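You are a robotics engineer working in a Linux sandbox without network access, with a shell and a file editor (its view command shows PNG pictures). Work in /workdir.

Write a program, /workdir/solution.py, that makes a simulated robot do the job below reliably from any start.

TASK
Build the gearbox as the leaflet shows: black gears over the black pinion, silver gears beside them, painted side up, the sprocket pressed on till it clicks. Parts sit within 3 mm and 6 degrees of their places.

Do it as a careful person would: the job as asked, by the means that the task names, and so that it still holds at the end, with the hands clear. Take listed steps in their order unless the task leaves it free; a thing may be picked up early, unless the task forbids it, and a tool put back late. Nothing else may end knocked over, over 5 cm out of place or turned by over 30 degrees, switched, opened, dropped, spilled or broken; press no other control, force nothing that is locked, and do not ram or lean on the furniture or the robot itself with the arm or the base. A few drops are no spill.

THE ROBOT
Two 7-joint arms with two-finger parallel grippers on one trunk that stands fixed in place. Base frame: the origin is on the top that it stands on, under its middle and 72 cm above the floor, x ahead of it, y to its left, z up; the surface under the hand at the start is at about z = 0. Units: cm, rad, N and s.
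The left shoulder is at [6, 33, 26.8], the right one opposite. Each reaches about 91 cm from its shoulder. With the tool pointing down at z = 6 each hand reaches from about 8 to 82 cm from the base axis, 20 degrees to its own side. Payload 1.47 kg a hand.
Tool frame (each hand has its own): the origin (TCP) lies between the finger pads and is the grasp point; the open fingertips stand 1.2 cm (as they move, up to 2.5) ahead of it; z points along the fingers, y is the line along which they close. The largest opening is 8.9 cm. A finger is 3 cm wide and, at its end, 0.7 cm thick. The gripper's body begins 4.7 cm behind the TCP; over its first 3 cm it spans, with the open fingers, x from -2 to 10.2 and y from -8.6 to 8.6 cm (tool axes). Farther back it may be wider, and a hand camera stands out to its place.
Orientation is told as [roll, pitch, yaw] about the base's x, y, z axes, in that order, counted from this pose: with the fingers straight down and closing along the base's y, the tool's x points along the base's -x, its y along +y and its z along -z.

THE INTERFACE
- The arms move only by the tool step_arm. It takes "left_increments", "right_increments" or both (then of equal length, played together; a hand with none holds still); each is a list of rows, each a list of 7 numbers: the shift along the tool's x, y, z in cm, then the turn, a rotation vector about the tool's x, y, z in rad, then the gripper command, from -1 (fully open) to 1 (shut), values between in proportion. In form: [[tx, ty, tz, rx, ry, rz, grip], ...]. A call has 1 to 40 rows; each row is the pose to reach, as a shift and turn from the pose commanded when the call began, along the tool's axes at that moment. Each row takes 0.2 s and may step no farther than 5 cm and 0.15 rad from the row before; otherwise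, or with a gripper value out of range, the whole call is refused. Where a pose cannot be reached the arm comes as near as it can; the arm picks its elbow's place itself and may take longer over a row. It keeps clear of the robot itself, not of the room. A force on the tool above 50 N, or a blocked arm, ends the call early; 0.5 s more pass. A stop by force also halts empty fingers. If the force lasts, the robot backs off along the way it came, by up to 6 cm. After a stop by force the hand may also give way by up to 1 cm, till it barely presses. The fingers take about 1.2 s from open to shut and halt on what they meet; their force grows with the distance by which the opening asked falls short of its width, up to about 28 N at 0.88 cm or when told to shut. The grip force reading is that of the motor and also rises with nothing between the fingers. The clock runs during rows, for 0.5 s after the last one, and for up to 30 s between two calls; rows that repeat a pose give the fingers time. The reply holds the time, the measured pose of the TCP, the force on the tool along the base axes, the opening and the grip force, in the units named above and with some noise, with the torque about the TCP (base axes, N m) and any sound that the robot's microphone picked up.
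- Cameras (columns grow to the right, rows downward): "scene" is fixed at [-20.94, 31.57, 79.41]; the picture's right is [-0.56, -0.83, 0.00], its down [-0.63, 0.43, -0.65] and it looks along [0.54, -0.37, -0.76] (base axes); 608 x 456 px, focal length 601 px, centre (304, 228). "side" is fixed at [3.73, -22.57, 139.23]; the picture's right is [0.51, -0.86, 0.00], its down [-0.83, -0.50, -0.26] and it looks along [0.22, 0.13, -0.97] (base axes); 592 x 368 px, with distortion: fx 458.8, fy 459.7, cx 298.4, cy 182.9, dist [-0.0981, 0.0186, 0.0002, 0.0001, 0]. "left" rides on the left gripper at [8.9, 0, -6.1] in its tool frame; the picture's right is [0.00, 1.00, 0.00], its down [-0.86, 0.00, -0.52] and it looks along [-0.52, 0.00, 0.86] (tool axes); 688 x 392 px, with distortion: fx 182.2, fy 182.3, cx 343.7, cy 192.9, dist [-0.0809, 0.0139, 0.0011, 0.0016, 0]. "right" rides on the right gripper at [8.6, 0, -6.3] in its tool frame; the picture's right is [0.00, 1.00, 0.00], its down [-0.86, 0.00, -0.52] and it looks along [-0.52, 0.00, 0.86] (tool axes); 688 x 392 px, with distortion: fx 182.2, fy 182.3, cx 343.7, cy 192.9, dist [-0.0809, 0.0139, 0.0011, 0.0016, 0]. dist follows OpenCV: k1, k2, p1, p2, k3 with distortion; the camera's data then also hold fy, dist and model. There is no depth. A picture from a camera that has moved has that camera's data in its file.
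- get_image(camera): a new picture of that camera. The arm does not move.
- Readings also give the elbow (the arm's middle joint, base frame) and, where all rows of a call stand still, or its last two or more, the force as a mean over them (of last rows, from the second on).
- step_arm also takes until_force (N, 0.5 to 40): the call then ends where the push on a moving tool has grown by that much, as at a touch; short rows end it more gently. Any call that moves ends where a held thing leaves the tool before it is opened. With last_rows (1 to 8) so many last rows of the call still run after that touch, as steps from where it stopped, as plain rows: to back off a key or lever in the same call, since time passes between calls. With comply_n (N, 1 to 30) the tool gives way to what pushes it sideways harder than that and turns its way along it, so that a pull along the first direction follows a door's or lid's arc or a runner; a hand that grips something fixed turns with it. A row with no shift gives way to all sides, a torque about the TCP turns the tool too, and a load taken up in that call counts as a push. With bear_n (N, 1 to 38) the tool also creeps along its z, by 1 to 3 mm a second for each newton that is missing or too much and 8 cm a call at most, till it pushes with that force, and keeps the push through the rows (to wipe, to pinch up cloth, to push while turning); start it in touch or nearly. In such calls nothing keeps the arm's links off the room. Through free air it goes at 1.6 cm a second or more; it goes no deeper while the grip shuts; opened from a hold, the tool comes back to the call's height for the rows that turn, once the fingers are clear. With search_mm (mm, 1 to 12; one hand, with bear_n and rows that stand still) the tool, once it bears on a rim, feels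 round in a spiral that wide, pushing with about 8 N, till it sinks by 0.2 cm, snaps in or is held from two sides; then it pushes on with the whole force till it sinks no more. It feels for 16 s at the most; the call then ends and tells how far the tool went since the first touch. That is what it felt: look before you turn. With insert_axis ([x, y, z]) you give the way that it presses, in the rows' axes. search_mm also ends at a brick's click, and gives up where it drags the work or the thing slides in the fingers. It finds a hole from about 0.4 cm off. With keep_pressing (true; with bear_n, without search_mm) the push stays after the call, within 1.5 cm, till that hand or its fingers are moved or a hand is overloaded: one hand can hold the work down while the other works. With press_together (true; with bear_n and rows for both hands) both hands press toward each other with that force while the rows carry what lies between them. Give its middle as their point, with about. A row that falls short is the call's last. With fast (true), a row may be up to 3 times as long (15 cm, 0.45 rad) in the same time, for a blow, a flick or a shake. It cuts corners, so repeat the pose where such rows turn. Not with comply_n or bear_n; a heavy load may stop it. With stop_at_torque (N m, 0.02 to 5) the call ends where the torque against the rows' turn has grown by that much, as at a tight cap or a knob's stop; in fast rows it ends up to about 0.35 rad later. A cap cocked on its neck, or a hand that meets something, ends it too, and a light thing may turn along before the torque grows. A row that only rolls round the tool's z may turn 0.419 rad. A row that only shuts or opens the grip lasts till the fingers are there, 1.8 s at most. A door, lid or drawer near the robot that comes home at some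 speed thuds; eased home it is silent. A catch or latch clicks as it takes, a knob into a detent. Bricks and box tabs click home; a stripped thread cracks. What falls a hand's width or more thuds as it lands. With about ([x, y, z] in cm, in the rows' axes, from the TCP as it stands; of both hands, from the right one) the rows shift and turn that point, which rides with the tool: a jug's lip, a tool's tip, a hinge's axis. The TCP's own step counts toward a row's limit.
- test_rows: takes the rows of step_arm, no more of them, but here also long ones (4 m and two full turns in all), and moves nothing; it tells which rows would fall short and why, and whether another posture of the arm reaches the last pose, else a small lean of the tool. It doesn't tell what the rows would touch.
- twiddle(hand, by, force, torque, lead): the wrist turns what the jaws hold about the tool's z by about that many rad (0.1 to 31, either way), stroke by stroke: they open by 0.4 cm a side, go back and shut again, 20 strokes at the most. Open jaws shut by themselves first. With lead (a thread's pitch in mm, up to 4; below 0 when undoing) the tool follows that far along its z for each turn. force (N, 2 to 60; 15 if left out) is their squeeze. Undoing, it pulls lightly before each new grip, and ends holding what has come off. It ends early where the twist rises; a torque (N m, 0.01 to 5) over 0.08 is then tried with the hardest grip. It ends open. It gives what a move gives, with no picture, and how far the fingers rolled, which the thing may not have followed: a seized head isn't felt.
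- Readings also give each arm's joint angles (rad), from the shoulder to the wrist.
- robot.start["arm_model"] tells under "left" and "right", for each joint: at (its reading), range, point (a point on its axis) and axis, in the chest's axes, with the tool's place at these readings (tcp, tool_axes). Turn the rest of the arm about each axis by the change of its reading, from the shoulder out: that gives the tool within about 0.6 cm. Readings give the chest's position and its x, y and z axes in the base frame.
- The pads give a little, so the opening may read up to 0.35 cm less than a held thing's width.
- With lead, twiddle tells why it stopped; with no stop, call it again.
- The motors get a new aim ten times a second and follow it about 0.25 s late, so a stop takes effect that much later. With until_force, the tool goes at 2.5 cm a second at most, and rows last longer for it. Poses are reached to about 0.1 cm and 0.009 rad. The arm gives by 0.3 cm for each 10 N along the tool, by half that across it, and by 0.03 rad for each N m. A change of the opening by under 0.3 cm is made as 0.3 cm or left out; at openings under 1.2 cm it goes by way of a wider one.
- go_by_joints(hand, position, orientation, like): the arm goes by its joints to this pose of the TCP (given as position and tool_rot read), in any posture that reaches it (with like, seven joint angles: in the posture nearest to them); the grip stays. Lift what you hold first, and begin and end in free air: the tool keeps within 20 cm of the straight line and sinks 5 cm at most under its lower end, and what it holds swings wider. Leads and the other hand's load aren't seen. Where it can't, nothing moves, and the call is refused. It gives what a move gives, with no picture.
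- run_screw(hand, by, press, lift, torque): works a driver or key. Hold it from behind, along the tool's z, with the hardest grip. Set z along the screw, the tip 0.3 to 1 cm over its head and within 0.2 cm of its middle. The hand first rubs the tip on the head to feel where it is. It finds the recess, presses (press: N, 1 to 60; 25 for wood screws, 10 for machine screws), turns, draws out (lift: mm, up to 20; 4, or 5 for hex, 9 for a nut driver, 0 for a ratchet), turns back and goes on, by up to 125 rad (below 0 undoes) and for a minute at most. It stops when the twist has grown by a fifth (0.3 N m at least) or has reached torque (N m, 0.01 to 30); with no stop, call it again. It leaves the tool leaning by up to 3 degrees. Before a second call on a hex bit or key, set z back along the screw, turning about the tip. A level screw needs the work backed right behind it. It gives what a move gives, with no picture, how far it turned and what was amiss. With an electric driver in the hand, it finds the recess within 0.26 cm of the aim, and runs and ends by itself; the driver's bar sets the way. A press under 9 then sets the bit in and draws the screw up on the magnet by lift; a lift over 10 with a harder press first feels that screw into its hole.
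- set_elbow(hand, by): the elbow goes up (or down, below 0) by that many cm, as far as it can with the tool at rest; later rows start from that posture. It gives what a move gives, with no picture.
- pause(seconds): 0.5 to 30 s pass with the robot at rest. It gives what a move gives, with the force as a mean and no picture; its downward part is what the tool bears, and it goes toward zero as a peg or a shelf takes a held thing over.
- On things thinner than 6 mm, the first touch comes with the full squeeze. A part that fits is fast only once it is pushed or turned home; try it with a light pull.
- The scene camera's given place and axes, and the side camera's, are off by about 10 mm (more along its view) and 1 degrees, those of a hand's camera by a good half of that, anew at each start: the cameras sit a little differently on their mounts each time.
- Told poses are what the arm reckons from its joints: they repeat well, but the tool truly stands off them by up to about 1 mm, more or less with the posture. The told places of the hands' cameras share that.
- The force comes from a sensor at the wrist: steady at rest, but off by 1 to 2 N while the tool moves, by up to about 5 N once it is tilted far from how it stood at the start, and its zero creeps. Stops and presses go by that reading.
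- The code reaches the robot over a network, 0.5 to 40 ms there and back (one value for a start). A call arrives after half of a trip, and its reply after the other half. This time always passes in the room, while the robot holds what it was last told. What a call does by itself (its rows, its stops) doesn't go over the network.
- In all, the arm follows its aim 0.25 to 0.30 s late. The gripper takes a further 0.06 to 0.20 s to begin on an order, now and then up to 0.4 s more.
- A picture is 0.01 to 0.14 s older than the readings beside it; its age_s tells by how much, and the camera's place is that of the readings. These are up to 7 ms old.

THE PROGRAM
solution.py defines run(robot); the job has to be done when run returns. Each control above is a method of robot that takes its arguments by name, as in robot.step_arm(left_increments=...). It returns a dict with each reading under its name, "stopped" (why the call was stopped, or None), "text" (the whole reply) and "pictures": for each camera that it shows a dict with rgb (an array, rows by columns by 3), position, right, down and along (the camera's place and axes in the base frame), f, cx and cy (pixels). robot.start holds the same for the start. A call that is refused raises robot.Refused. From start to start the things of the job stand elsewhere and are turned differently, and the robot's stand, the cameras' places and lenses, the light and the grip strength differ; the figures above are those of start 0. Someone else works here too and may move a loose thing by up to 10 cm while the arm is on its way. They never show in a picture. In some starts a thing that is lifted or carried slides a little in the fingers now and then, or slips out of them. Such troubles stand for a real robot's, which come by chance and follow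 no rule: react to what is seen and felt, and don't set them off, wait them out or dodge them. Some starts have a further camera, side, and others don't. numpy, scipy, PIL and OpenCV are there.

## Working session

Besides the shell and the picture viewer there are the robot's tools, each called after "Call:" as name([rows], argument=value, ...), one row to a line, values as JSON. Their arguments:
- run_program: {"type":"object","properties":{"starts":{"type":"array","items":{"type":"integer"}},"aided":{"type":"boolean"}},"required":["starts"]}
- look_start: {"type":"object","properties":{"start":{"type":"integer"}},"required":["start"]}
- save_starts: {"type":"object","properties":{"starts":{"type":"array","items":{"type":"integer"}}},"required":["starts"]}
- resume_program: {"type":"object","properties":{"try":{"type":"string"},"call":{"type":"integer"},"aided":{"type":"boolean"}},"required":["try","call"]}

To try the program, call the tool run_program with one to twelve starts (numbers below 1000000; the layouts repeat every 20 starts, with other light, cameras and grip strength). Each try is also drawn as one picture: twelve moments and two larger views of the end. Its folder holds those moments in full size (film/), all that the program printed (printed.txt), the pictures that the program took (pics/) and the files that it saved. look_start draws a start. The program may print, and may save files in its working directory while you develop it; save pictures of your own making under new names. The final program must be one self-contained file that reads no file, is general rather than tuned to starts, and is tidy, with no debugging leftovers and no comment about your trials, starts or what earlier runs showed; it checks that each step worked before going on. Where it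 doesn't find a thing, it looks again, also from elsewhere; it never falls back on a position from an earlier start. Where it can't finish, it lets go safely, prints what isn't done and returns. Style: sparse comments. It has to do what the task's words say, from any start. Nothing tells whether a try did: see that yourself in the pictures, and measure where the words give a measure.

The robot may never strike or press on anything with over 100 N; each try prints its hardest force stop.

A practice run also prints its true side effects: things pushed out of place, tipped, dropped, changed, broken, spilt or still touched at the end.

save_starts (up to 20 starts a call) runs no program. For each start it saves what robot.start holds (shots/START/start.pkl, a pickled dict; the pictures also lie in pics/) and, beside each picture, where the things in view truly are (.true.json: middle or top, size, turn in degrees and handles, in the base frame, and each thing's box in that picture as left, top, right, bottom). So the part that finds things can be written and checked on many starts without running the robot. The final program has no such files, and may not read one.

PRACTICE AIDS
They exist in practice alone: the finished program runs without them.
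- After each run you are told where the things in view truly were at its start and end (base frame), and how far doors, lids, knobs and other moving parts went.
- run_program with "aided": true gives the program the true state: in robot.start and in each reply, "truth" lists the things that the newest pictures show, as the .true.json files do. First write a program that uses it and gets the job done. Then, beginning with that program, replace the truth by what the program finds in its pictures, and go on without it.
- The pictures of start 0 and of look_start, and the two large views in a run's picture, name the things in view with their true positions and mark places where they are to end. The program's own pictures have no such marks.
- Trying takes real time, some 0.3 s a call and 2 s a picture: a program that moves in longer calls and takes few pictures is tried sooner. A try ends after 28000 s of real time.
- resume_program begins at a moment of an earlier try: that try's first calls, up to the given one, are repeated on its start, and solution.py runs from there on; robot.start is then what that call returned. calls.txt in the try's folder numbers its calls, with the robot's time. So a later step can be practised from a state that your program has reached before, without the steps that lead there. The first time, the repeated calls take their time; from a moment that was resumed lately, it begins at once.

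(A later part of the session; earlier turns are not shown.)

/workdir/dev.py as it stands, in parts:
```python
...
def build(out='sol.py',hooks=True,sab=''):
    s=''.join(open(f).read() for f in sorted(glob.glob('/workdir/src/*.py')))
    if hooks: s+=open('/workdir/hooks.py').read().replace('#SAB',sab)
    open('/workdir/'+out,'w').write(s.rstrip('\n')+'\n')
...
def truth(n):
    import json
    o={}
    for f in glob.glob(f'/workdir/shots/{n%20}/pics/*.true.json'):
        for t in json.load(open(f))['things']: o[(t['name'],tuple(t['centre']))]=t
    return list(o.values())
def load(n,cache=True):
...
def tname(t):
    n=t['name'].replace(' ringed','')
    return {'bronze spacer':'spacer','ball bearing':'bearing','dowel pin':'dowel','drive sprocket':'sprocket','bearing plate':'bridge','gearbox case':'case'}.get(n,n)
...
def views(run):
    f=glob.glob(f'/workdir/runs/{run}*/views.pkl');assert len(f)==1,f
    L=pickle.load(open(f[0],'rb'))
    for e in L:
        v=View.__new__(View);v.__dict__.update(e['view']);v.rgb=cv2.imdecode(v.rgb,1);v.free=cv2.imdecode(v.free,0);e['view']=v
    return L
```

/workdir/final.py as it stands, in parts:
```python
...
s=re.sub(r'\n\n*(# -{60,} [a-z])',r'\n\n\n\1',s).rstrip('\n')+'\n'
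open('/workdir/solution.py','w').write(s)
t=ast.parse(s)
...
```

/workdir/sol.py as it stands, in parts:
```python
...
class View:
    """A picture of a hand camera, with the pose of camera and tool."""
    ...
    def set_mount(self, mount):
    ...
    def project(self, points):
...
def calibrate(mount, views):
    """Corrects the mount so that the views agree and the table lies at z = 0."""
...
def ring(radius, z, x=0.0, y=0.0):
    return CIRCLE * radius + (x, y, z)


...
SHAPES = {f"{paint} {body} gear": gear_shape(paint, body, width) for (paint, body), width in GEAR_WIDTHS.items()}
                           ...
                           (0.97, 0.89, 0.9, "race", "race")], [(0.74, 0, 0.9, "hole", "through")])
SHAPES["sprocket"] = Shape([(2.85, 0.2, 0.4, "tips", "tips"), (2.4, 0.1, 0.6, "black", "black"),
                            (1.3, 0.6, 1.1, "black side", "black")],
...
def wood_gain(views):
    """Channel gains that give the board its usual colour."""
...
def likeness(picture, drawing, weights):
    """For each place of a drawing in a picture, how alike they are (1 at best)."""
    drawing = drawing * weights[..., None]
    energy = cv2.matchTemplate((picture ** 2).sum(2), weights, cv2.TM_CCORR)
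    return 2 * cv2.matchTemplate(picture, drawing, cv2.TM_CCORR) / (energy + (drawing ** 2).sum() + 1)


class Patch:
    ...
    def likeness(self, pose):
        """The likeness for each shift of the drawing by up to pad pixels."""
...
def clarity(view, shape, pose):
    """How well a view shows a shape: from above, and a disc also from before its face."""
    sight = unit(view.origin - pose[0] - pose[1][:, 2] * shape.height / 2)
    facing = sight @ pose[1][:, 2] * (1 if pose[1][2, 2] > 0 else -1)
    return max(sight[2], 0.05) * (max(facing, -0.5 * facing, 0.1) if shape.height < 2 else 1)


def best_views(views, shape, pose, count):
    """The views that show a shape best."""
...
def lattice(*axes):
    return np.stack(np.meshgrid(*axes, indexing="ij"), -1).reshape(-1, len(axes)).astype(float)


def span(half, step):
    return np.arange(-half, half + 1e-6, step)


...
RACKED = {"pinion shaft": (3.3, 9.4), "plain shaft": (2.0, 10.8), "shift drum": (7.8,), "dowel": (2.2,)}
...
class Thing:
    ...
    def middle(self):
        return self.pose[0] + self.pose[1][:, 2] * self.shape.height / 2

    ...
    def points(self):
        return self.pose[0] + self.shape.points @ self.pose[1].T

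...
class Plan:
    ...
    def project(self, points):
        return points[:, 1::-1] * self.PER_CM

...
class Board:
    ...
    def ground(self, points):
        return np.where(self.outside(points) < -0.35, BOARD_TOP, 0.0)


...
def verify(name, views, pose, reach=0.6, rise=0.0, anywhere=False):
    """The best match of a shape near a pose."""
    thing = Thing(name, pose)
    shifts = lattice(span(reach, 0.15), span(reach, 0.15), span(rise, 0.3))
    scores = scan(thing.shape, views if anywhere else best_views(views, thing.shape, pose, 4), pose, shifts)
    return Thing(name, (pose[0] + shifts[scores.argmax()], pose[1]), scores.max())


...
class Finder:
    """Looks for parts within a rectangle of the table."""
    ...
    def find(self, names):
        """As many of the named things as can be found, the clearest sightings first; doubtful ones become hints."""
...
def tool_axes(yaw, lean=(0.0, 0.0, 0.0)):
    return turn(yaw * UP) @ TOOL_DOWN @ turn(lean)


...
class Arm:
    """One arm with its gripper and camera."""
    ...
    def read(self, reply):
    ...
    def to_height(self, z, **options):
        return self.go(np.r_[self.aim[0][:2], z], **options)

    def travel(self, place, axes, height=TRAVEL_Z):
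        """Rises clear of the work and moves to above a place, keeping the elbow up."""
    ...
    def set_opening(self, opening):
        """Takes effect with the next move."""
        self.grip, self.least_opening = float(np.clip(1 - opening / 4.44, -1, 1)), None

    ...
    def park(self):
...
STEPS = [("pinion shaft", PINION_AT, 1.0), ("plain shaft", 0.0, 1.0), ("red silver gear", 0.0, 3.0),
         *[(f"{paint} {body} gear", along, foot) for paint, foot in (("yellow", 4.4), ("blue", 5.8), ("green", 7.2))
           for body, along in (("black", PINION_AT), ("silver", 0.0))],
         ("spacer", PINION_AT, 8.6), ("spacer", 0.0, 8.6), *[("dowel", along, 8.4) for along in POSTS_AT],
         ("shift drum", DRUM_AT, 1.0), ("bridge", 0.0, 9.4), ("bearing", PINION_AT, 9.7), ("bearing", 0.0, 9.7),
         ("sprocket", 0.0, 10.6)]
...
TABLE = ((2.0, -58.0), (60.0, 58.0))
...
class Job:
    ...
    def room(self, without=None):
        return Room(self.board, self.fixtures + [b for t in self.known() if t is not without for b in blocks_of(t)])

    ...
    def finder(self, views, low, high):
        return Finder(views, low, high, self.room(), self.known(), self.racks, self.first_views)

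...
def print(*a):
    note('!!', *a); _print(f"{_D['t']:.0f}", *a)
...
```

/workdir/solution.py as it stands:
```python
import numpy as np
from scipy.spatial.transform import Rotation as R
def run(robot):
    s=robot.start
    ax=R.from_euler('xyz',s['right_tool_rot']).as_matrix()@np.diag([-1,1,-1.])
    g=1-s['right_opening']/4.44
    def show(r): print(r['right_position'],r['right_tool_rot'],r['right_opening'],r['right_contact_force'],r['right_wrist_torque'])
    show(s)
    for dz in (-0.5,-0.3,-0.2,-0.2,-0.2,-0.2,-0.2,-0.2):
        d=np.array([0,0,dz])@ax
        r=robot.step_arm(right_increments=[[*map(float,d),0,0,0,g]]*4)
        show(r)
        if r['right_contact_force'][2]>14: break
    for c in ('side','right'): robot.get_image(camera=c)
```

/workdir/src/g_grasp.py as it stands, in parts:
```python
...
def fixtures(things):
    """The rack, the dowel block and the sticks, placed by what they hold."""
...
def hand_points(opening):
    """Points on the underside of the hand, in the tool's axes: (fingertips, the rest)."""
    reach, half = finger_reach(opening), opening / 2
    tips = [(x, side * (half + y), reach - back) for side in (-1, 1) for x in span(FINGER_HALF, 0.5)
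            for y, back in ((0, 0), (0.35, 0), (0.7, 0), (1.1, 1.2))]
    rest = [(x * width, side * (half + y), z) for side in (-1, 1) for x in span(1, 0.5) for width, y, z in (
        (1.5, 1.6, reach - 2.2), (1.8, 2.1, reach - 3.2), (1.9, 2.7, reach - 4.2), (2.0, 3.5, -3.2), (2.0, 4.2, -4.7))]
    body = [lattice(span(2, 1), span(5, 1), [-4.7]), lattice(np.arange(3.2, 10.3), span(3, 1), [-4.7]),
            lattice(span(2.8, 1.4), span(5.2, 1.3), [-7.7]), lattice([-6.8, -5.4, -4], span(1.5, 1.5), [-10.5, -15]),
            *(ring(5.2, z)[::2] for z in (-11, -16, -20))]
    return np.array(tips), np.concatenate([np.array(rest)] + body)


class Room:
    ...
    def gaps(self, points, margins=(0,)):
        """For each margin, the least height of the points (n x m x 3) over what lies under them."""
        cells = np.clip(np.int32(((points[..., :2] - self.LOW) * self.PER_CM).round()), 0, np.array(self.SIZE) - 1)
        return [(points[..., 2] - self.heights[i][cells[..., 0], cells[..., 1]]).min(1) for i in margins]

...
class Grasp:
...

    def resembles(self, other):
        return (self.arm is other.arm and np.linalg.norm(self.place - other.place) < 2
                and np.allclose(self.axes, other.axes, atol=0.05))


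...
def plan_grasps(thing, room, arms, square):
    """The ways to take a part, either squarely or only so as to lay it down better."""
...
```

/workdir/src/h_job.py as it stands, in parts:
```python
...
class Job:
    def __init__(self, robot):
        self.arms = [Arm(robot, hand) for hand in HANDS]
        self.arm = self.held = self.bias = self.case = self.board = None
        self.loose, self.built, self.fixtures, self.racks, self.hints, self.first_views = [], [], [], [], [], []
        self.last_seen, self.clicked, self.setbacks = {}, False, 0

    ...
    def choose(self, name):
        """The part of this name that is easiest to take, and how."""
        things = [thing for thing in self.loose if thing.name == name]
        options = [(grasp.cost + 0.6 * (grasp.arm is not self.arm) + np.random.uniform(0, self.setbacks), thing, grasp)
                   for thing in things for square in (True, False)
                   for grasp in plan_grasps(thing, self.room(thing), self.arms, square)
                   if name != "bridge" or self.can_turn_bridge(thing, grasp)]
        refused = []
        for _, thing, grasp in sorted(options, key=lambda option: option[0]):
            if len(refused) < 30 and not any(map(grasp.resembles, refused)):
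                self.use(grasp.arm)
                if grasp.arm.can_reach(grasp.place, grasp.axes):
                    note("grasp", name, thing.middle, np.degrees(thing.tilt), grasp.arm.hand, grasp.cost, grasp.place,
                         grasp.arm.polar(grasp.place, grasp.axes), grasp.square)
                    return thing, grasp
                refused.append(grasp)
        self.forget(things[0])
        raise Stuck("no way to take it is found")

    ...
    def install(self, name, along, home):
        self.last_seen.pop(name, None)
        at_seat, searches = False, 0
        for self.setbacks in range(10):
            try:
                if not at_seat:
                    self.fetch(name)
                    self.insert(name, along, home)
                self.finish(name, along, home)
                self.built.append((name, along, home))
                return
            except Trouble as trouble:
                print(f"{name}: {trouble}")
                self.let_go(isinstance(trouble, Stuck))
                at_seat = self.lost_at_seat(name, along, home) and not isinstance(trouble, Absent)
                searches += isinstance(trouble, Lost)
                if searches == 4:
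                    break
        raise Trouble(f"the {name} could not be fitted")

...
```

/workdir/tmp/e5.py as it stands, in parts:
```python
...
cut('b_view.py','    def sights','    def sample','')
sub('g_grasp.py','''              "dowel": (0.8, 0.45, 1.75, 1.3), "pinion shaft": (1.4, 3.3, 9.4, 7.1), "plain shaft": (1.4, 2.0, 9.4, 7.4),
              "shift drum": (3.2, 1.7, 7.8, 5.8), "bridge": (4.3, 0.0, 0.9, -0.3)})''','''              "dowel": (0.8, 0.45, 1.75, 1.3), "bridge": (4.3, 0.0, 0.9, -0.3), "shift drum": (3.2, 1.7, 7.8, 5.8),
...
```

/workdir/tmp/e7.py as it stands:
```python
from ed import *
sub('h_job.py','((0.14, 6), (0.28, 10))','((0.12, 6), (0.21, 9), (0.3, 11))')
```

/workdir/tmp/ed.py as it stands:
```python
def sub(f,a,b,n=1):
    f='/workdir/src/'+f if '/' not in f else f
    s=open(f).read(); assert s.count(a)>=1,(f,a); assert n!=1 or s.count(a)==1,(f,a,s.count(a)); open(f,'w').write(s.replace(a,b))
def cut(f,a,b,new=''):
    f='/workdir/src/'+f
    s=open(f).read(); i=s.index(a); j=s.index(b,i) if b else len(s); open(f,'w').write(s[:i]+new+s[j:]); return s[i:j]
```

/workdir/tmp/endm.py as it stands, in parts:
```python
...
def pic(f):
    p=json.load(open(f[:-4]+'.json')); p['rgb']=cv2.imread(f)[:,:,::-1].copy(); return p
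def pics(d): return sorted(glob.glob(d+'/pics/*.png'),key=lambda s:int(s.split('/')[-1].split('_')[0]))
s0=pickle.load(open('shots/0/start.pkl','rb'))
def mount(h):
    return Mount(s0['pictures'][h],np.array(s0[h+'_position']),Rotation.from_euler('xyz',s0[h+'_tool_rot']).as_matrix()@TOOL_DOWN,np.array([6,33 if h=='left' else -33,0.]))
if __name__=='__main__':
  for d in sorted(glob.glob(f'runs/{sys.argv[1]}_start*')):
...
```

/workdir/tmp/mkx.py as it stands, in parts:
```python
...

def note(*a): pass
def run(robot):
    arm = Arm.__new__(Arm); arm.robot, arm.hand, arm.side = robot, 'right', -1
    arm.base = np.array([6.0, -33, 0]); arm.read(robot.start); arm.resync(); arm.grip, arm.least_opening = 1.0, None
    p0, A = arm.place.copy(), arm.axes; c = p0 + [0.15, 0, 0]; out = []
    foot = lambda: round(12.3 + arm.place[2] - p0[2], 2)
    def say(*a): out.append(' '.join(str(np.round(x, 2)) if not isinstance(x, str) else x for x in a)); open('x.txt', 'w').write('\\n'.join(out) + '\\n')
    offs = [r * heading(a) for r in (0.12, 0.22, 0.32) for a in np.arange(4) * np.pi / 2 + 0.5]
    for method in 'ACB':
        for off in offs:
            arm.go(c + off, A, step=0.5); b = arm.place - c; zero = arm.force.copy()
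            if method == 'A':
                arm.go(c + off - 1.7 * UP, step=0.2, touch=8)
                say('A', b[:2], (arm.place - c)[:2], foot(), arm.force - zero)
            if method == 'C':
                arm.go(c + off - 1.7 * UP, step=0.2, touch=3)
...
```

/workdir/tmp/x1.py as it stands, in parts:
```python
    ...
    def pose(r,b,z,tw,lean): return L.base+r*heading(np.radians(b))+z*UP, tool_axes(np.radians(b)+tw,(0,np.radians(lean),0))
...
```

View /workdir/tmp/o.png

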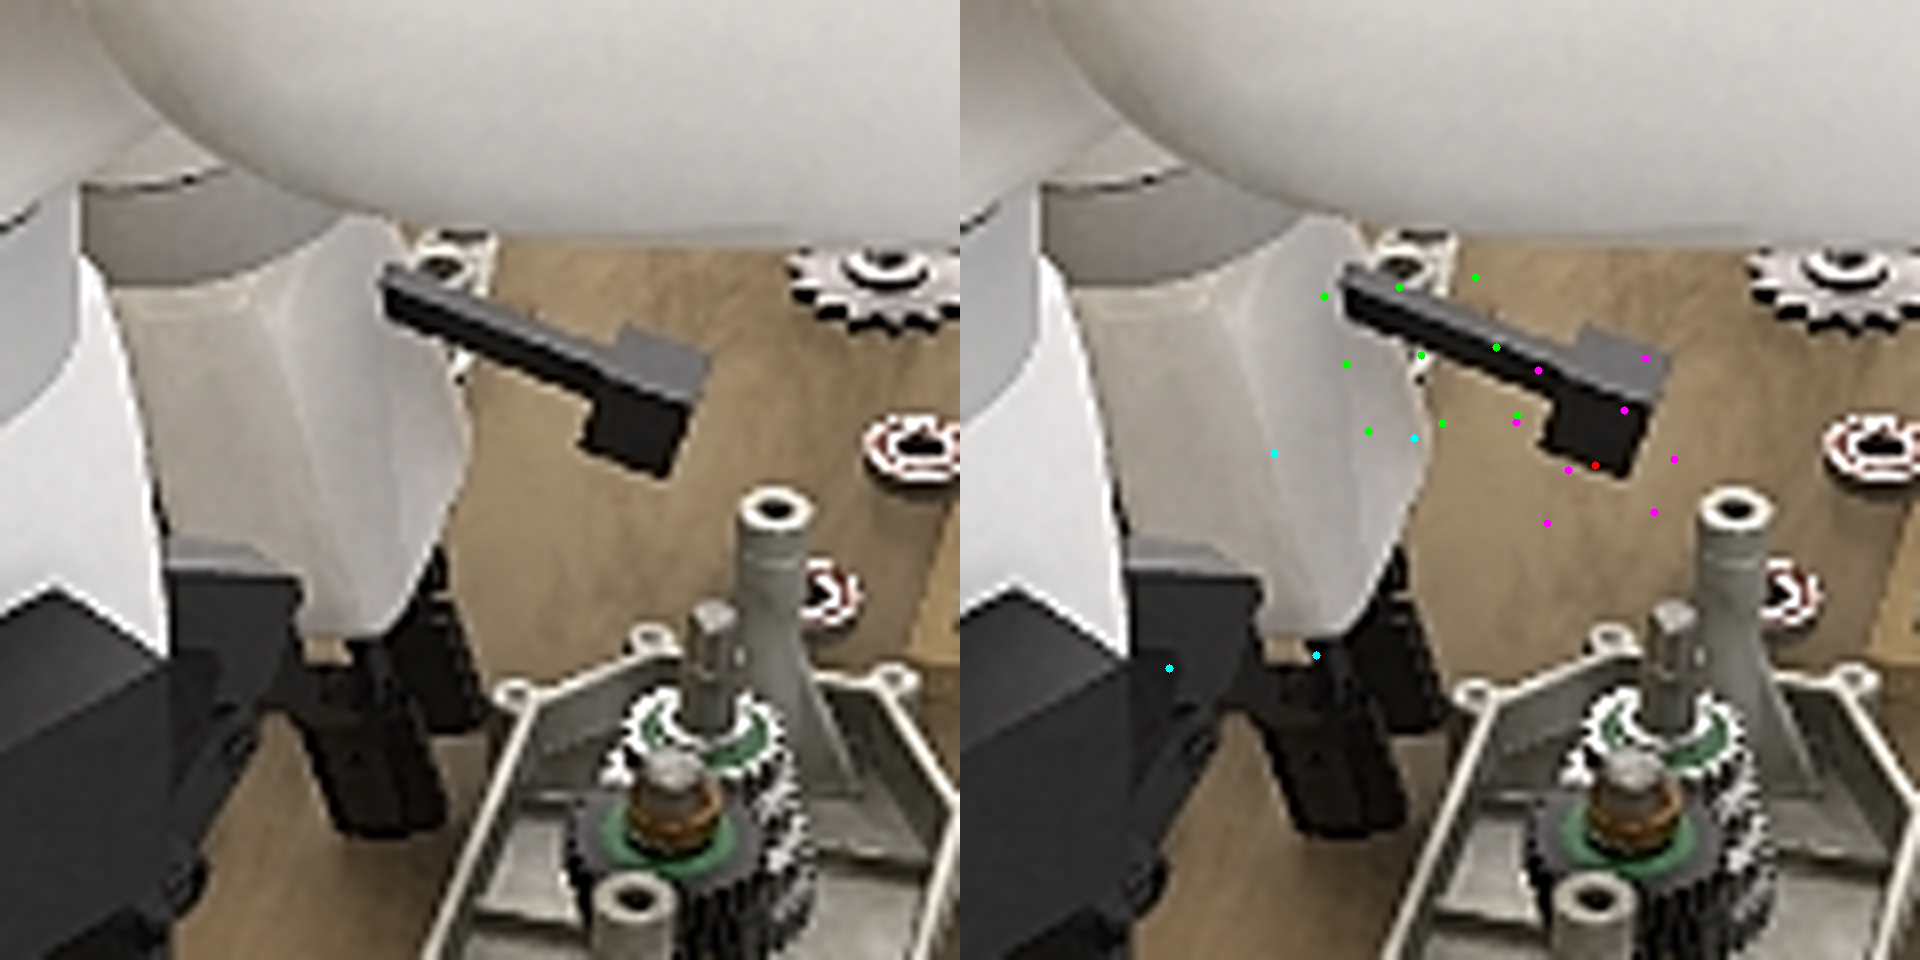

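```bash
cd /workdir && export PYTHONPATH=tmp:$PYTHONPATH && ./py - <<'E'
from ed import *
sub('g_grasp.py','''    body = [lattice(span(2, 1), span(5, 1), [-4.7]), lattice(np.arange(3.2, 10.3), span(3, 1), [-4.7]),
            lattice(span(2.8, 1.4), span(5.2, 1.3), [-7.7]), lattice([-6.8, -5.4, -4], span(1.5, 1.5), [-10.5, -15]),
            *(ring(5.2, z)[::2] for z in (-11, -16, -20))]
    return np.array(tips), np.concatenate([np.array(rest)] + body)
''','''    body = [lattice(span(2, 1), span(5, 1), [-4.7]), lattice(span(2.8, 1.4), span(5.2, 1.3), [-7.7]),
            *(ring(5.2, z)[::2] for z in (-11, -16, -20))]
    camera = [lattice(9 + span(1.8, 0.9), span(1.8, 0.9), [-5.0]), [(x, 0, x - 14) for x in (4, 5, 6, 7)]]
    plug = [lattice(span(1.35, 0.9) - 5, span(1.6, 0.8), [-7.8]), lattice([-6.4], span(1.6, 0.8), [-9, -10.5, -12])]
    return np.array(tips), np.concatenate([rest, *body, *camera, *plug])
''')
E
cat > tmp/fmap.py <<'E'
from dev import *
from multiprocessing import Pool
L=views('038_start117')
V=[e['view'] for e in L[:22]]
fd=Finder(V,*TABLE); things=fd.find(["case"]+[s[0] for s in STEPS])
class R: start=pickle.load(open('shots/0/start.pkl','rb'))
job=Job(R); job.board=fd.board; job.fixtures=fixtures(things); job.case=next(t for t in things if t.name=='case')
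def setup(k):
    job.built=STEPS[:k]; rest=[s[0] for s in STEPS[k:]]
    job.loose=[t for t in things if t.name in rest and (t.name in RACKED or t.name=='bridge')]
    return job.room()
def one(a):
    name,x,y=a
    z=float(job.board.ground(np.array([x,y,0.])))
    t=Thing(name,(np.array([x,y,z]),np.eye(3)))
    if (ROOM.gaps(t.points[None])[0]<-0.1).any(): return -1,-1
    r=[]
    for sq in (True,False):
        g=plan_grasps(t,ROOM,job.arms,sq); r.append(min([q.cost for q in g]+[99]))
        if r[0]<12: return r[0],0
    return tuple(r)
if __name__=='__main__':
  c=job.case.pose[0]; print(c,job.board.middle,job.board.half,os.cpu_count())
  for name,k in eval(sys.argv[1]):
    ROOM=setup(k); xs=np.arange(18,54,1.5); ys=c[1]+np.arange(-22,22.1,2)
    with Pool() as p: o=np.array(p.map(one,[(name,x,y) for x in xs for y in ys])).reshape(len(xs),len(ys),2)
    print(name,k)
    for x,row in zip(xs,o): print(f'{x:5.1f}',''.join('   #' if a<0 else '   .' if b==0 else f'{min(a,b):3.0f}'+('s' if a<=b else 'n') for a,b in row))
E
time OMP_NUM_THREADS=1 ./py tmp/fmap.py "[('spacer',10)]"
```

```text
[28.46 -2.01  1.57] [36.5 -1.9  0. ] [36.2 15.6] 2
spacer 10
 18.0  21n 16s   .   .   .   .   .   .   .   .   .   .   .   .   .   .   .   .   .   .   .   .   .
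 19.5  24s 17s   .   .   .   .   .   .   .   .   .   .   .   .   .   .   .   .   .   .   .   .   .
 21.0    #   #   #   #   #   #   #   #   #   #   #   #   #   #   #   #   #   #   #   #   #   #   #
 22.5    #   #   #   #   # 32n 14s   #   #   #   #   #   #   #   #   #   #   .   .   .   .   .   .
 24.0    #   #   #   #   #   #   #   #   #   #   #   #   #   #   #   #   #   #   .   .   .   .   .
 25.5    #   #   #   #   #   #   #   #   #   #   #   #   #   #   #   #   #   #   .   .   .   .   .
 27.0    .   .   .   . 99s 99s   #   #   #   #   #   #   #   #   #   #   #   #   .   .   .   .   .
 28.5    .   .   .   .   . 61n   #   #   #   #   #   #   #   #   #   #   #   #   .   .   .   .   .
 30.0    .   .   .   .   . 56n   #   #   #   #   #   #   #   #   #   #   #   #   .   .   .   .   .
 31.5    .   .   .   .   .   #   #   #   #   #   #   #   #   #   #   #   #   #   .   .   .   .   .
 33.0    .   .   .   .   .   #   #   #   #   #   #   #   #   #   #   #   #   #   .   .   .   .   .
 34.5    .   .   .   .   .   . 56n   #   #   #   #   #   #   #   #   # 36n   .   .   .   .   .   .
 36.0    .   .   .   .   .   .   .   # 99s 36n 33n 13s 13s 36n 32n   #   .   .   .   .   .   .   .
 37.5    .   .   .   .   .   .   .   . 12s   .   .   .   .   .   .   .   .   .   .   .   .   .   .
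 39.0    .   #   #   .   .   .   .   .   .   .   .   .   .   .   .   .   .   .   .   .   .   .   .
 40.5    #   #   #   #   .   .   .   . 13s 14s 14s   #   #   #   #   #   .   .   .   .   .   .   .
 42.0    #   #   #   #   #   .   .   #   #   #   #   #   #   #   #   #   #   .   .   .   .   .   .
 43.5    #   #   #   #   .   .   .   #   #   #   #   #   #   #   #   #   #   .   .   .   .   .   .
 45.0    #   #   #   .   .   .   .   #   #   #   #   #   #   #   #   #   #   .   .   .   .   .   .
 46.5    .   .   #   .   .   .   .   #   #   #   #   #   #   #   #   #   #   .   .   .   .   .   .
 48.0    .   .   .   .   .   .   .   . 13s 13s   .   .   .   .   .   .   .   .   .   .   .   .   .
 49.5    .   .   .   .   .   .   .   .   .   .   .   .   .   .   .   .   .   .   .   .   .   .   .
 51.0    .   .   .   .   .   .   .   .   .   .   .   .   .   .   .   .   .   .   .   .   .   .   .
 52.5    #   #   #   #   #   #   #   #   #   #   #   #   #   #   #   #   #   #   #   #   #   #   #
real	0m35.594s
user	0m48.978s
sys	0m2.160s
```

```bash
cd /workdir && ./py - <<'E'
from dev import *
build('solution.py',hooks=False)
s=open('solution.py').read()
s=s[:s.index('def run(robot)')]+'''
def note(*a): pass
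def run(robot):
    arm=Arm(robot,'right'); arm.set_opening(3.4)
    arm.to_height(18); arm.park()
    arm=Arm(robot,'left'); arm.set_opening(3.4)
    post=np.array([28.5,16.2,0])
    for yaw,pts in ((np.pi/2,[(9,0),(9,2.0),(9,2.4),(9,-2.4),(9,2.9),(11.2,0),(11.7,0),(6.6,0),(5.8,0),(5,2)]),):
        ax=tool_axes(yaw)
        for x,y in pts:
            p=post-ax@[x,y,0]
            arm.travel(p,ax,9.0 if arm.aim[0][2]<15 else 18); arm.to_height(7.5)
            t=arm.to_height(4.2,step=0.2,touch=2)
            print((x,y),t,round(arm.place[2]-10.9,2),arm.force)
'''
open('solution.py','w').write(s)
E
```

```text
(no output)
```

Call:
resume_program(try="039_start138", call=418)

```text
start 138: the program crashed; ended at 736 s after 0 calls; force stops 0; side effects: none; picture: runs/043_start138/film.png
truly, at the start (base frame, cm): pinion shaft middle [44.0, 15.0, 6.6], turned -90.0 degrees; plain shaft middle [44.0, 9.0, 7.3], turned -90.0 degrees; red ringed silver gear middle [17.3, 37.9, 0.7], turned 80.0 degrees; yellow ringed silver gear middle [33.5, 25.5, 2.2], turned -90.0 degrees; yellow ringed black gear middle [18.3, 16.6, 0.7], turned 72.0 degrees; blue ringed silver gear middle [32.7, 37.2, 2.2], turned -104.0 degrees; blue ringed black gear middle [35.2, -19.4, 2.2], turned -175.0 degrees; green ringed silver gear middle [36.4, -10.1, 2.2], turned 162.0 degrees; green ringed black gear middle [43.9, 27.4, 2.2], turned -99.0 degrees; bronze spacer middle [50.5, 10.7, 1.9], turned 108.0 degrees; dowel pin middle [24.0, -7.8, 3.0], turned -90.0 degrees; ball bearing middle [26.9, -16.7, 2.0], turned 142.0 degrees; bronze spacer middle [38.2, 3.9, 1.9], turned 6.0 degrees; dowel pin middle [24.0, -12.0, 3.0], turned -90.0 degrees; ball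 bearing middle [28.8, -8.6, 2.0], turned 114.0 degrees; shift drum middle [44.0, 2.5, 6.8], turned -90.0 degrees
truly, at the end (base frame, cm): pinion shaft middle [28.5, 12.2, 7.2], turned -90.0 degrees; plain shaft middle [28.5, 8.0, 7.9], turned -90.0 degrees; red ringed silver gear middle [28.5, 8.0, 5.2], turned -27.0 degrees; yellow ringed silver gear middle [28.5, 8.0, 6.6], turned -103.0 degrees; yellow ringed black gear middle [28.5, 12.2, 6.6], turned -29.0 degrees; blue ringed silver gear middle [28.5, 8.0, 8.0], turned -164.0 degrees; blue ringed black gear middle [28.5, 12.2, 8.0], turned 154.0 degrees; green ringed silver gear middle [28.6, 8.0, 9.4], turned 87.0 degrees; green ringed black gear middle [28.6, 12.2, 9.4], turned -145.0 degrees; bronze spacer middle [28.5, 12.1, 10.5], turned 33.0 degrees; ball bearing middle [26.9, -16.7, 2.0], turned 142.0 degrees; bronze spacer middle [37.8, 3.4, 1.9], turned 24.0 degrees; dowel pin middle [24.0, -12.0, 3.0], turned -90.0 degrees; ball bearing middle [28.8, -8.6, 2.0], turned 114.0 degrees; shift drum middle [44.0, 2.5, 6.8], turned -90.0 degrees; bearing plate middle [42.5, -16.0, 2.8], turned -90.0 degrees
Traceback (most recent call last):
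  File "solution.py", line 1643, in run
    arm=Arm(robot,'right'); arm.set_opening(3.4)
  File "solution.py", line 777, in __init__
    self.mount = Mount(robot.start["pictures"][hand], self.place, self.axes, self.base)
                       ~~~~~~~~~~~~~~~~~~~~~~~^^^^^^
KeyError: 'right'
```

```bash
cd /workdir && sed -i 's/^        self.mount = Mount(robot.start.*$/        self.mount = None/' solution.py && grep -c "self.mount = None" solution.py
```

```text
1
```

Call:
resume_program(try="039_start138", call=418)

```text
start 138: the program ran to its end; ended at 821 s after 42 calls; force stops 0; side effects: gb spacer1 is still touched; picture: runs/044_start138/film.png
truly, at the start (base frame, cm): pinion shaft middle [44.0, 15.0, 6.6], turned -90.0 degrees; plain shaft middle [44.0, 9.0, 7.3], turned -90.0 degrees; red ringed silver gear middle [17.3, 37.9, 0.7], turned 80.0 degrees; yellow ringed silver gear middle [33.5, 25.5, 2.2], turned -90.0 degrees; yellow ringed black gear middle [18.3, 16.6, 0.7], turned 72.0 degrees; blue ringed silver gear middle [32.7, 37.2, 2.2], turned -104.0 degrees; blue ringed black gear middle [35.2, -19.4, 2.2], turned -175.0 degrees; green ringed silver gear middle [36.4, -10.1, 2.2], turned 162.0 degrees; green ringed black gear middle [43.9, 27.4, 2.2], turned -99.0 degrees; bronze spacer middle [50.5, 10.7, 1.9], turned 108.0 degrees; dowel pin middle [24.0, -7.8, 3.0], turned -90.0 degrees; ball bearing middle [26.9, -16.7, 2.0], turned 142.0 degrees; bronze spacer middle [38.2, 3.9, 1.9], turned 6.0 degrees; dowel pin middle [24.0, -12.0, 3.0], turned -90.0 degrees; ball bearing middle [28.8, -8.6, 2.0], turned 114.0 degrees; shift drum middle [44.0, 2.5, 6.8], turned -90.0 degrees
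truly, at the end (base frame, cm): pinion shaft middle [28.5, 12.2, 7.2], turned -90.0 degrees; plain shaft middle [28.5, 8.0, 7.9], turned -90.0 degrees; red ringed silver gear middle [28.6, 8.0, 5.2], turned -27.0 degrees; yellow ringed silver gear middle [28.5, 8.0, 6.6], turned -103.0 degrees; yellow ringed black gear middle [28.5, 12.2, 6.6], turned -29.0 degrees; blue ringed silver gear middle [28.5, 8.0, 8.0], turned -164.0 degrees; blue ringed black gear middle [28.5, 12.2, 8.0], turned 154.0 degrees; green ringed silver gear middle [28.6, 8.0, 9.4], turned 87.0 degrees; green ringed black gear middle [28.6, 12.2, 9.4], turned -145.0 degrees; bronze spacer middle [28.5, 12.1, 10.5], turned 33.0 degrees; dowel pin middle [24.0, -7.8, 3.0], turned -90.0 degrees; ball bearing middle [26.9, -16.7, 2.0], turned 142.0 degrees; bronze spacer middle [37.8, 3.4, 1.9], turned 24.0 degrees; dowel pin middle [24.0, -12.0, 3.0], turned -90.0 degrees; ball bearing middle [28.8, -8.6, 2.0], turned 114.0 degrees; shift drum middle [44.0, 2.5, 6.8], turned -90.0 degrees
(9, 0) True -6.61 [0.8 0.8 0.4]
(9, 2.0) True -6.59 [1.  0.6 0.6]
(9, 2.4) False -6.76 [0.4 0.7 0.1]
(9, -2.4) False -6.74 [0.4 0.6 0. ]
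(9, 2.9) False -6.68 [0.4 0.9 0.3]
(11.2, 0) False -6.67 [0.4 1.  0.3]
(11.7, 0) False -6.68 [0.6 0.6 0.2]
(6.6, 0) True -6.35 [0.4 1.3 0.3]
(5.8, 0) True -5.5 [0.1 0.9 0.5]
(5, 2) True -6.64 [0.4 1.2 0.8]
```

```bash
cd /workdir && export PYTHONPATH=tmp:$PYTHONPATH && ./py - <<'E'
from ed import *
sub('g_grasp.py','lattice(9 + span(1.8, 0.9), span(1.8, 0.9), [-5.0])','lattice(9 + span(1.8, 0.9), span(1.6, 0.8), [-5.4])')
sub('g_grasp.py','''    def resembles(self, other):
        return (self.arm is other.arm and np.linalg.norm(self.place - other.place) < 2
                and np.allclose(self.axes, other.axes, atol=0.05))
''','''    def likeness(self, other):
        """1 for the same pose of the hand, near 0 for one that differs by 3 cm or 25 degrees."""
        return np.exp(-((self.place - other.place) ** 2).sum() / 3 - 8 * ((self.axes - other.axes) ** 2).sum())
''')
sub('h_job.py','''        """The part of this name that is easiest to take, and how."""
        things = [thing for thing in self.loose if thing.name == name]
        options = [(grasp.cost + 0.6 * (grasp.arm is not self.arm) + np.random.uniform(0, self.setbacks), thing, grasp)
''','''        """The part of this name that is easiest to take, and how; a way that was tried before counts as harder."""
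        things = [thing for thing in self.loose if thing.name == name]
        options = [(grasp.cost + 0.6 * (grasp.arm is not self.arm) + 8 * sum(map(grasp.likeness, self.tried)),
                    thing, grasp)
''')
sub('h_job.py','''            if len(refused) < 30 and not any(map(grasp.resembles, refused)):
''','''            if len(refused) < 30 and not any(old.arm is grasp.arm and grasp.likeness(old) > 0.5 for old in refused):
''')
sub('h_job.py','''                    return thing, grasp
''','''                    self.tried.append(grasp)
                    return thing, grasp
''')
sub('h_job.py','self.last_seen, self.clicked, self.setbacks = {}, False, 0','self.last_seen, self.tried, self.clicked, self.setbacks = {}, [], False, 0')
sub('h_job.py','''        at_seat, searches = False, 0
''','''        self.tried, at_seat, searches = [], False, 0
''')
E
ls runs/039_start135/pics/*.png | xargs -n1 basename | sed 's/.png//; s/_left/L/; s/_right/R/' | tail -n +95 | tr '\n' ' '; echo; ls runs/039_start132/pics/*.png | xargs -n1 basename | sed 's/.png//; s/_left/L/; s/_right/R/' | tail -n 26 | tr '\n' ' '; tail -n 110 runs/039_start132/calls.txt | sed 's/ s step_arm//' | tr '\n' ';'
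```

```text
493R 497R 505R 509L 512L 514L 516L 518L 520L 522L 524L 526L 528L 530L 534R 536R 538R 540R 542R 544R 546R 549R 551R 553R 555R 558R 561R 564R 569R 572R 575R 579L 582L 584L 586L 588L 590L 593L 595L 597L 599L 602L 606R 608R 611R 613R 615R 617R 619R 621R 623R 625R 627R 633L 635L 637L 639L 641L 643L 645L 647L 649L 651L 653L 658R 660R 662R 664R 666R 668R 671R 673R 675R 677R 679R 682R 685R 688R 693L 695L 698L 700L 702L 704L 706L 708L 710L 712L 714L 719R 721R 723R 725R 727R 729R 731R 733R 735R 737R 739R 745R 749R 753R 772R 778R 782R 795R 798R 801R 805R 809R 813R 834R 838R 842R 846R 858R 
345L 349L 378L 382L 387L 417L 421L 425L 429L 437L 444R 448R 453R 498R 502R 506R 511R 545R 549R 553R 558R 578R 582R 587R 591R 612R 454 752.5;455 752.5 s get_image;456 753.5;457 755.3;458 757.5;459 757.5 s get_image;460 759.3;461 760.7;462 764.0;463 764.1 s get_image;464 765.6;465 766.6;466 768.5;467 770.5;468 771.9;469 772.8;470 774.8;471 778.1;472 779.7;473 781.5;474 783.2;475 786.0;476 789.7;477 790.9;478 794.8;479 796.4;480 798.3;481 799.1 s go_by_joints;482 801.1;483 802.0;484 803.6;485 809.0;486 810.6;487 812.2;488 813.9;489 816.0;490 818.1;491 820.1;492 821.1;493 822.5;494 823.4;495 824.6;496 824.6 s get_image;497 825.9 s test_rows;498 828.2;499 833.7;500 833.7 s get_image;501 834.7;502 836.5;503 838.4;504 838.5 s get_image;505 840.3;506 841.6;507 844.0;508 844.0 s get_image;509 845.4;510 846.4;511 849.4;512 851.3;513 852.7;514 853.7;515 855.6;516 858.6;517 860.1;518 861.9;519 863.7;520 865.4;521 867.2;522 869.7;523 870.8;524 871.7;525 873.1;526 874.0;527 875.4;528 875.4 s get_image;529 876.7 s test_rows;530 879.5;531 884.8;532 884.9 s get_image;533 885.9;534 887.7;535 889.6;536 889.7 s get_image;537 891.3;538 892.6;539 895.4;540 895.5 s get_image;541 896.8;542 897.8;543 899.8;544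 900.7;545 901.7;546 903.1;547 904.0;548 905.0;549 906.7;550 907.6;551 908.6;552 910.8;553 912.3;554 913.9;555 915.7;556 917.2;557 919.2;558 920.6;559 921.5;560 922.7;561 922.7 s get_image;562 925.0;563 928.3;
```

```bash
cd /workdir && export PYTHONPATH=tmp:$PYTHONPATH && cat > tmp/replay.py <<'E'
from endm import *
def load_views(d):
    F=pics(d); out={}
    for h in HANDS:
        M=mount(h); Fh=[f for f in F if f.endswith(h+'.png')][1:]
        V=[View(pic(f),M,8.8) for f in Fh]
        calibrate(M,V[:11]); g=wood_gain(V[:11])
        for f,v in zip(Fh,V): v.set_mount(M); v.gain=g; v.first=f in Fh[:11]; out[int(f.split('/')[-1].split('_')[0])]=v
    return dict(sorted(out.items()))
E
./py - <<'E'
from replay import *
V=load_views('runs/039_start135'); pickle.dump(V,open('tmp/v135.pkl','wb'))
T=[]
P=np.array([21.0,-47.7,1.5])
for k,v in V.items():
    c,r=v.project(P); d=np.linalg.norm(P-v.origin)
    if 30<c<658 and 20<r<372 and d<33 and (P-v.origin)@v.axes[:,2]>0:
        h=int(182*4.5/d); im=cv2.getRectSubPix(np.uint8(v.rgb[:,:,::-1]),(2*h,2*h),(float(c),float(r)))
        im=cv2.resize(im,(200,200),interpolation=cv2.INTER_CUBIC); cv2.putText(im,f'{k} {d:.0f}',(3,18),0,0.6,(0,0,255),2); T.append(im)
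print(len(T)); T=T[:40]
while len(T)%8: T.append(T[0]*0)
cv2.imwrite('tmp/o.png',np.vstack([np.hstack(T[i:i+8]) for i in range(0,len(T),8)]))
E
```

```text
17
```

View /workdir/tmp/o.png

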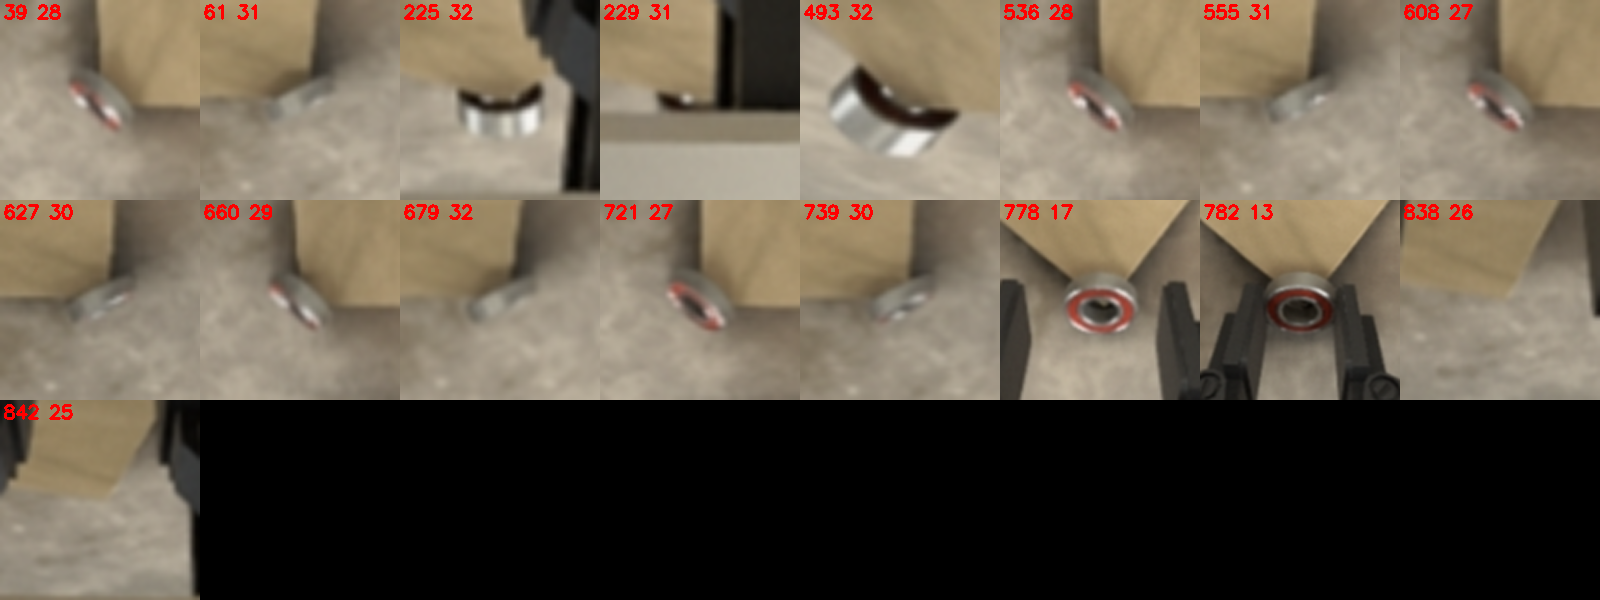

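```bash
cd /workdir && export PYTHONPATH=tmp:$PYTHONPATH && cat > tmp/f135.py <<'E'
from replay import *
V=pickle.load(open('tmp/v135.pkl','rb'))
first=[v for v in V.values() if v.first]
fd=Finder(first,*TABLE); things=fd.find(["case"]+[s[0] for s in STEPS])
print('found',[(t.name,t.middle.round(1).tolist(),round(t.score,2)) for t in things if t.name=='bearing'])
print('hints',[(t.name,t.middle.round(1).tolist(),round(np.degrees(t.tilt)),round(t.score,2)) for t in fd.hints])
class R: start=pickle.load(open('shots/0/start.pkl','rb'))
job=Job(R); job.board=fd.board; job.fixtures=fixtures(things); job.case=next(t for t in things if t.name=='case'); job.first_views=first
job.built=STEPS[:16]
print(fd.board.middle,fd.board.half)
for a,b in ((509,555),(579,627),(633,679),(693,739)):
    vs=[v for k,v in V.items() if a<=k<=b]
    f=job.finder(vs,*TABLE); r=f.find(['bearing','sprocket'])
    print(a,[(t.name,t.middle.round(1).tolist(),round(np.degrees(t.tilt)),round(t.score,2)) for t in r],'hints',[(t.name,t.middle.round(1).tolist(),round(np.degrees(t.tilt)),round(t.score,2)) for t in f.hints])
    if a==693: true=[t for t in r if t.name=='bearing'][0]
for a,b in ((0,62),(509,555),(579,627),(633,679),(693,739)):
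    vs=[v for k,v in V.items() if a<=k<=b]
    print(a,verify('bearing',vs,true.pose,0.45).score,[(v.origin.round(0).tolist(),round(clarity(v,true.shape,true.pose),2)) for v in best_views(vs,true.shape,true.pose,4)])
E
./py tmp/f135.py
```

```text
found [('bearing', [50.3, -22.9, 2.0], np.float64(0.8))]
hints []
[ 36.5 -11.6   0. ] [36.3 15.8]
509 [('sprocket', [33.6, -44.4, 2.0], 0, np.float64(0.78)), ('bearing', [50.3, -22.9, 2.0], 0, np.float64(0.77))] hints []
579 [('bearing', [50.3, -22.9, 2.0], 0, np.float64(0.78)), ('sprocket', [33.6, -44.4, 2.0], 0, np.float64(0.77))] hints []
633 [('bearing', [50.2, -22.9, 2.0], 0, np.float64(0.81)), ('sprocket', [33.6, -44.4, 2.0], 0, np.float64(0.71))] hints []
693 [('bearing', [50.3, -22.9, 2.0], 0, np.float64(0.78)), ('sprocket', [33.6, -44.4, 2.0], 0, np.float64(0.78))] hints []
0 0.7789469385713792 [([54.0, -28.0, 25.0], np.float64(0.93)), ([40.0, -18.0, 25.0], np.float64(0.82)), ([42.0, -6.0, 25.0], np.float64(0.61)), ([54.0, -4.0, 25.0], np.float64(0.61))]
509 0.7685592001128793 [([53.0, -29.0, 25.0], np.float64(0.93)), ([41.0, -19.0, 25.0], np.float64(0.85)), ([42.0, -7.0, 25.0], np.float64(0.62)), ([53.0, -5.0, 25.0], np.float64(0.61))]
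579 0.7810967131426193 [([53.0, -29.0, 25.0], np.float64(0.92)), ([40.0, -17.0, 25.0], np.float64(0.79)), ([53.0, -5.0, 25.0], np.float64(0.63)), ([41.0, -7.0, 25.0], np.float64(0.63))]
633 0.7685371012537329 [([55.0, -27.0, 25.0], np.float64(0.93)), ([44.0, -28.0, 25.0], np.float64(0.89)), ([39.0, -16.0, 25.0], np.float64(0.75)), ([32.0, -17.0, 25.0], np.float64(0.59))]
693 0.780337174880941 [([52.0, -30.0, 25.0], np.float64(0.91)), ([41.0, -18.0, 25.0], np.float64(0.83)), ([52.0, -6.0, 25.0], np.float64(0.66)), ([41.0, -8.0, 25.0], np.float64(0.63))]
```

```bash
cd /workdir && export PYTHONPATH=tmp:$PYTHONPATH && sed -i "s/STEPS\[:16\]/STEPS[:15]/; s/f.find(\['bearing','sprocket'\])/f.find(['bearing','bearing','sprocket'])/; s/if a==693: true=.*/true=next((t for t in r+f.hints if t.name=='bearing' and t.middle[1]<-45),globals().get('true'))/" tmp/f135.py && ./py tmp/f135.py | sed 's/np.float64//g'
```

```text
found [('bearing', [50.3, -22.9, 2.0], (0.8))]
hints []
[ 36.5 -11.6   0. ] [36.3 15.8]
509 [('sprocket', [33.6, -44.4, 2.0], 0, (0.78)), ('bearing', [50.3, -22.9, 2.0], 0, (0.77))] hints [('bearing', [44.0, -10.9, 3.2], 6, (0.3))]
579 [('bearing', [50.3, -22.9, 2.0], 0, (0.78)), ('sprocket', [33.6, -44.4, 2.0], 0, (0.77))] hints []
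633 [('bearing', [50.2, -22.9, 2.0], 0, (0.9)), ('sprocket', [33.6, -44.4, 2.0], 0, (0.71))] hints [('bearing', [44.1, -11.1, 3.3], 18, (0.31)), ('bearing', [44.1, -10.9, 3.3], 13, (0.3))]
693 [('bearing', [50.3, -22.9, 2.0], 0, (0.78)), ('sprocket', [33.6, -44.4, 2.0], 0, (0.78)), ('bearing', [21.1, -47.7, 1.5], 50, (0.64))] hints []
0 0.4296360124672775 [([23.0, -33.0, 25.0], (0.22)), ([41.0, -44.0, 25.0], (0.08)), ([15.0, -18.0, 25.0], (0.07)), ([43.0, -30.0, 25.0], (0.06))]
509 0.5198289250919826 [([23.0, -34.0, 25.0], (0.23)), ([40.0, -45.0, 25.0], (0.08)), ([15.0, -18.0, 25.0], (0.08)), ([42.0, -31.0, 25.0], (0.07))]
579 0.5251750147052332 [([22.0, -34.0, 25.0], (0.26)), ([40.0, -45.0, 25.0], (0.08)), ([14.0, -18.0, 25.0], (0.09)), ([41.0, -31.0, 25.0], (0.07))]
633 0.2912766570713289 [([25.0, -32.0, 25.0], (0.15)), ([42.0, -43.0, 25.0], (0.07)), ([44.0, -28.0, 25.0], (0.06)), ([17.0, -16.0, 25.0], (0.06))]
693 0.6393561010071339 [([22.0, -35.0, 25.0], (0.29)), ([39.0, -46.0, 25.0], (0.1)), ([14.0, -19.0, 25.0], (0.11)), ([41.0, -32.0, 25.0], (0.07))]
```

```bash
cd /workdir && ./py - <<'E'
from dev import *
seen=set()
for n in range(20):
    T=truth(n); cy=next(t for t in T if tname(t)=='plain shaft')['centre'][1]-1
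    out=[]
    for t in T:
        if tname(t) in SHAPES: continue
        c=t['centre']; s=t.get('size'); seen.add(t['name'])
        if c[2]+s[2]/2>13: out.append(f"{t['name']} {c} {s}")
    print(n,cy,out)
print(seen)
E
```

```text
0 -7.0 []
1 -2.0 []
2 -2.0 []
3 -2.0 []
4 3.0 []
5 -7.0 []
6 -12.0 []
7 8.0 []
8 3.0 []
9 -12.0 []
10 -12.0 []
11 3.0 []
12 -12.0 []
13 -2.0 []
14 -2.0 []
15 -12.0 []
16 -2.0 []
17 -2.0 []
18 8.0 []
19 -7.0 []
set()
```

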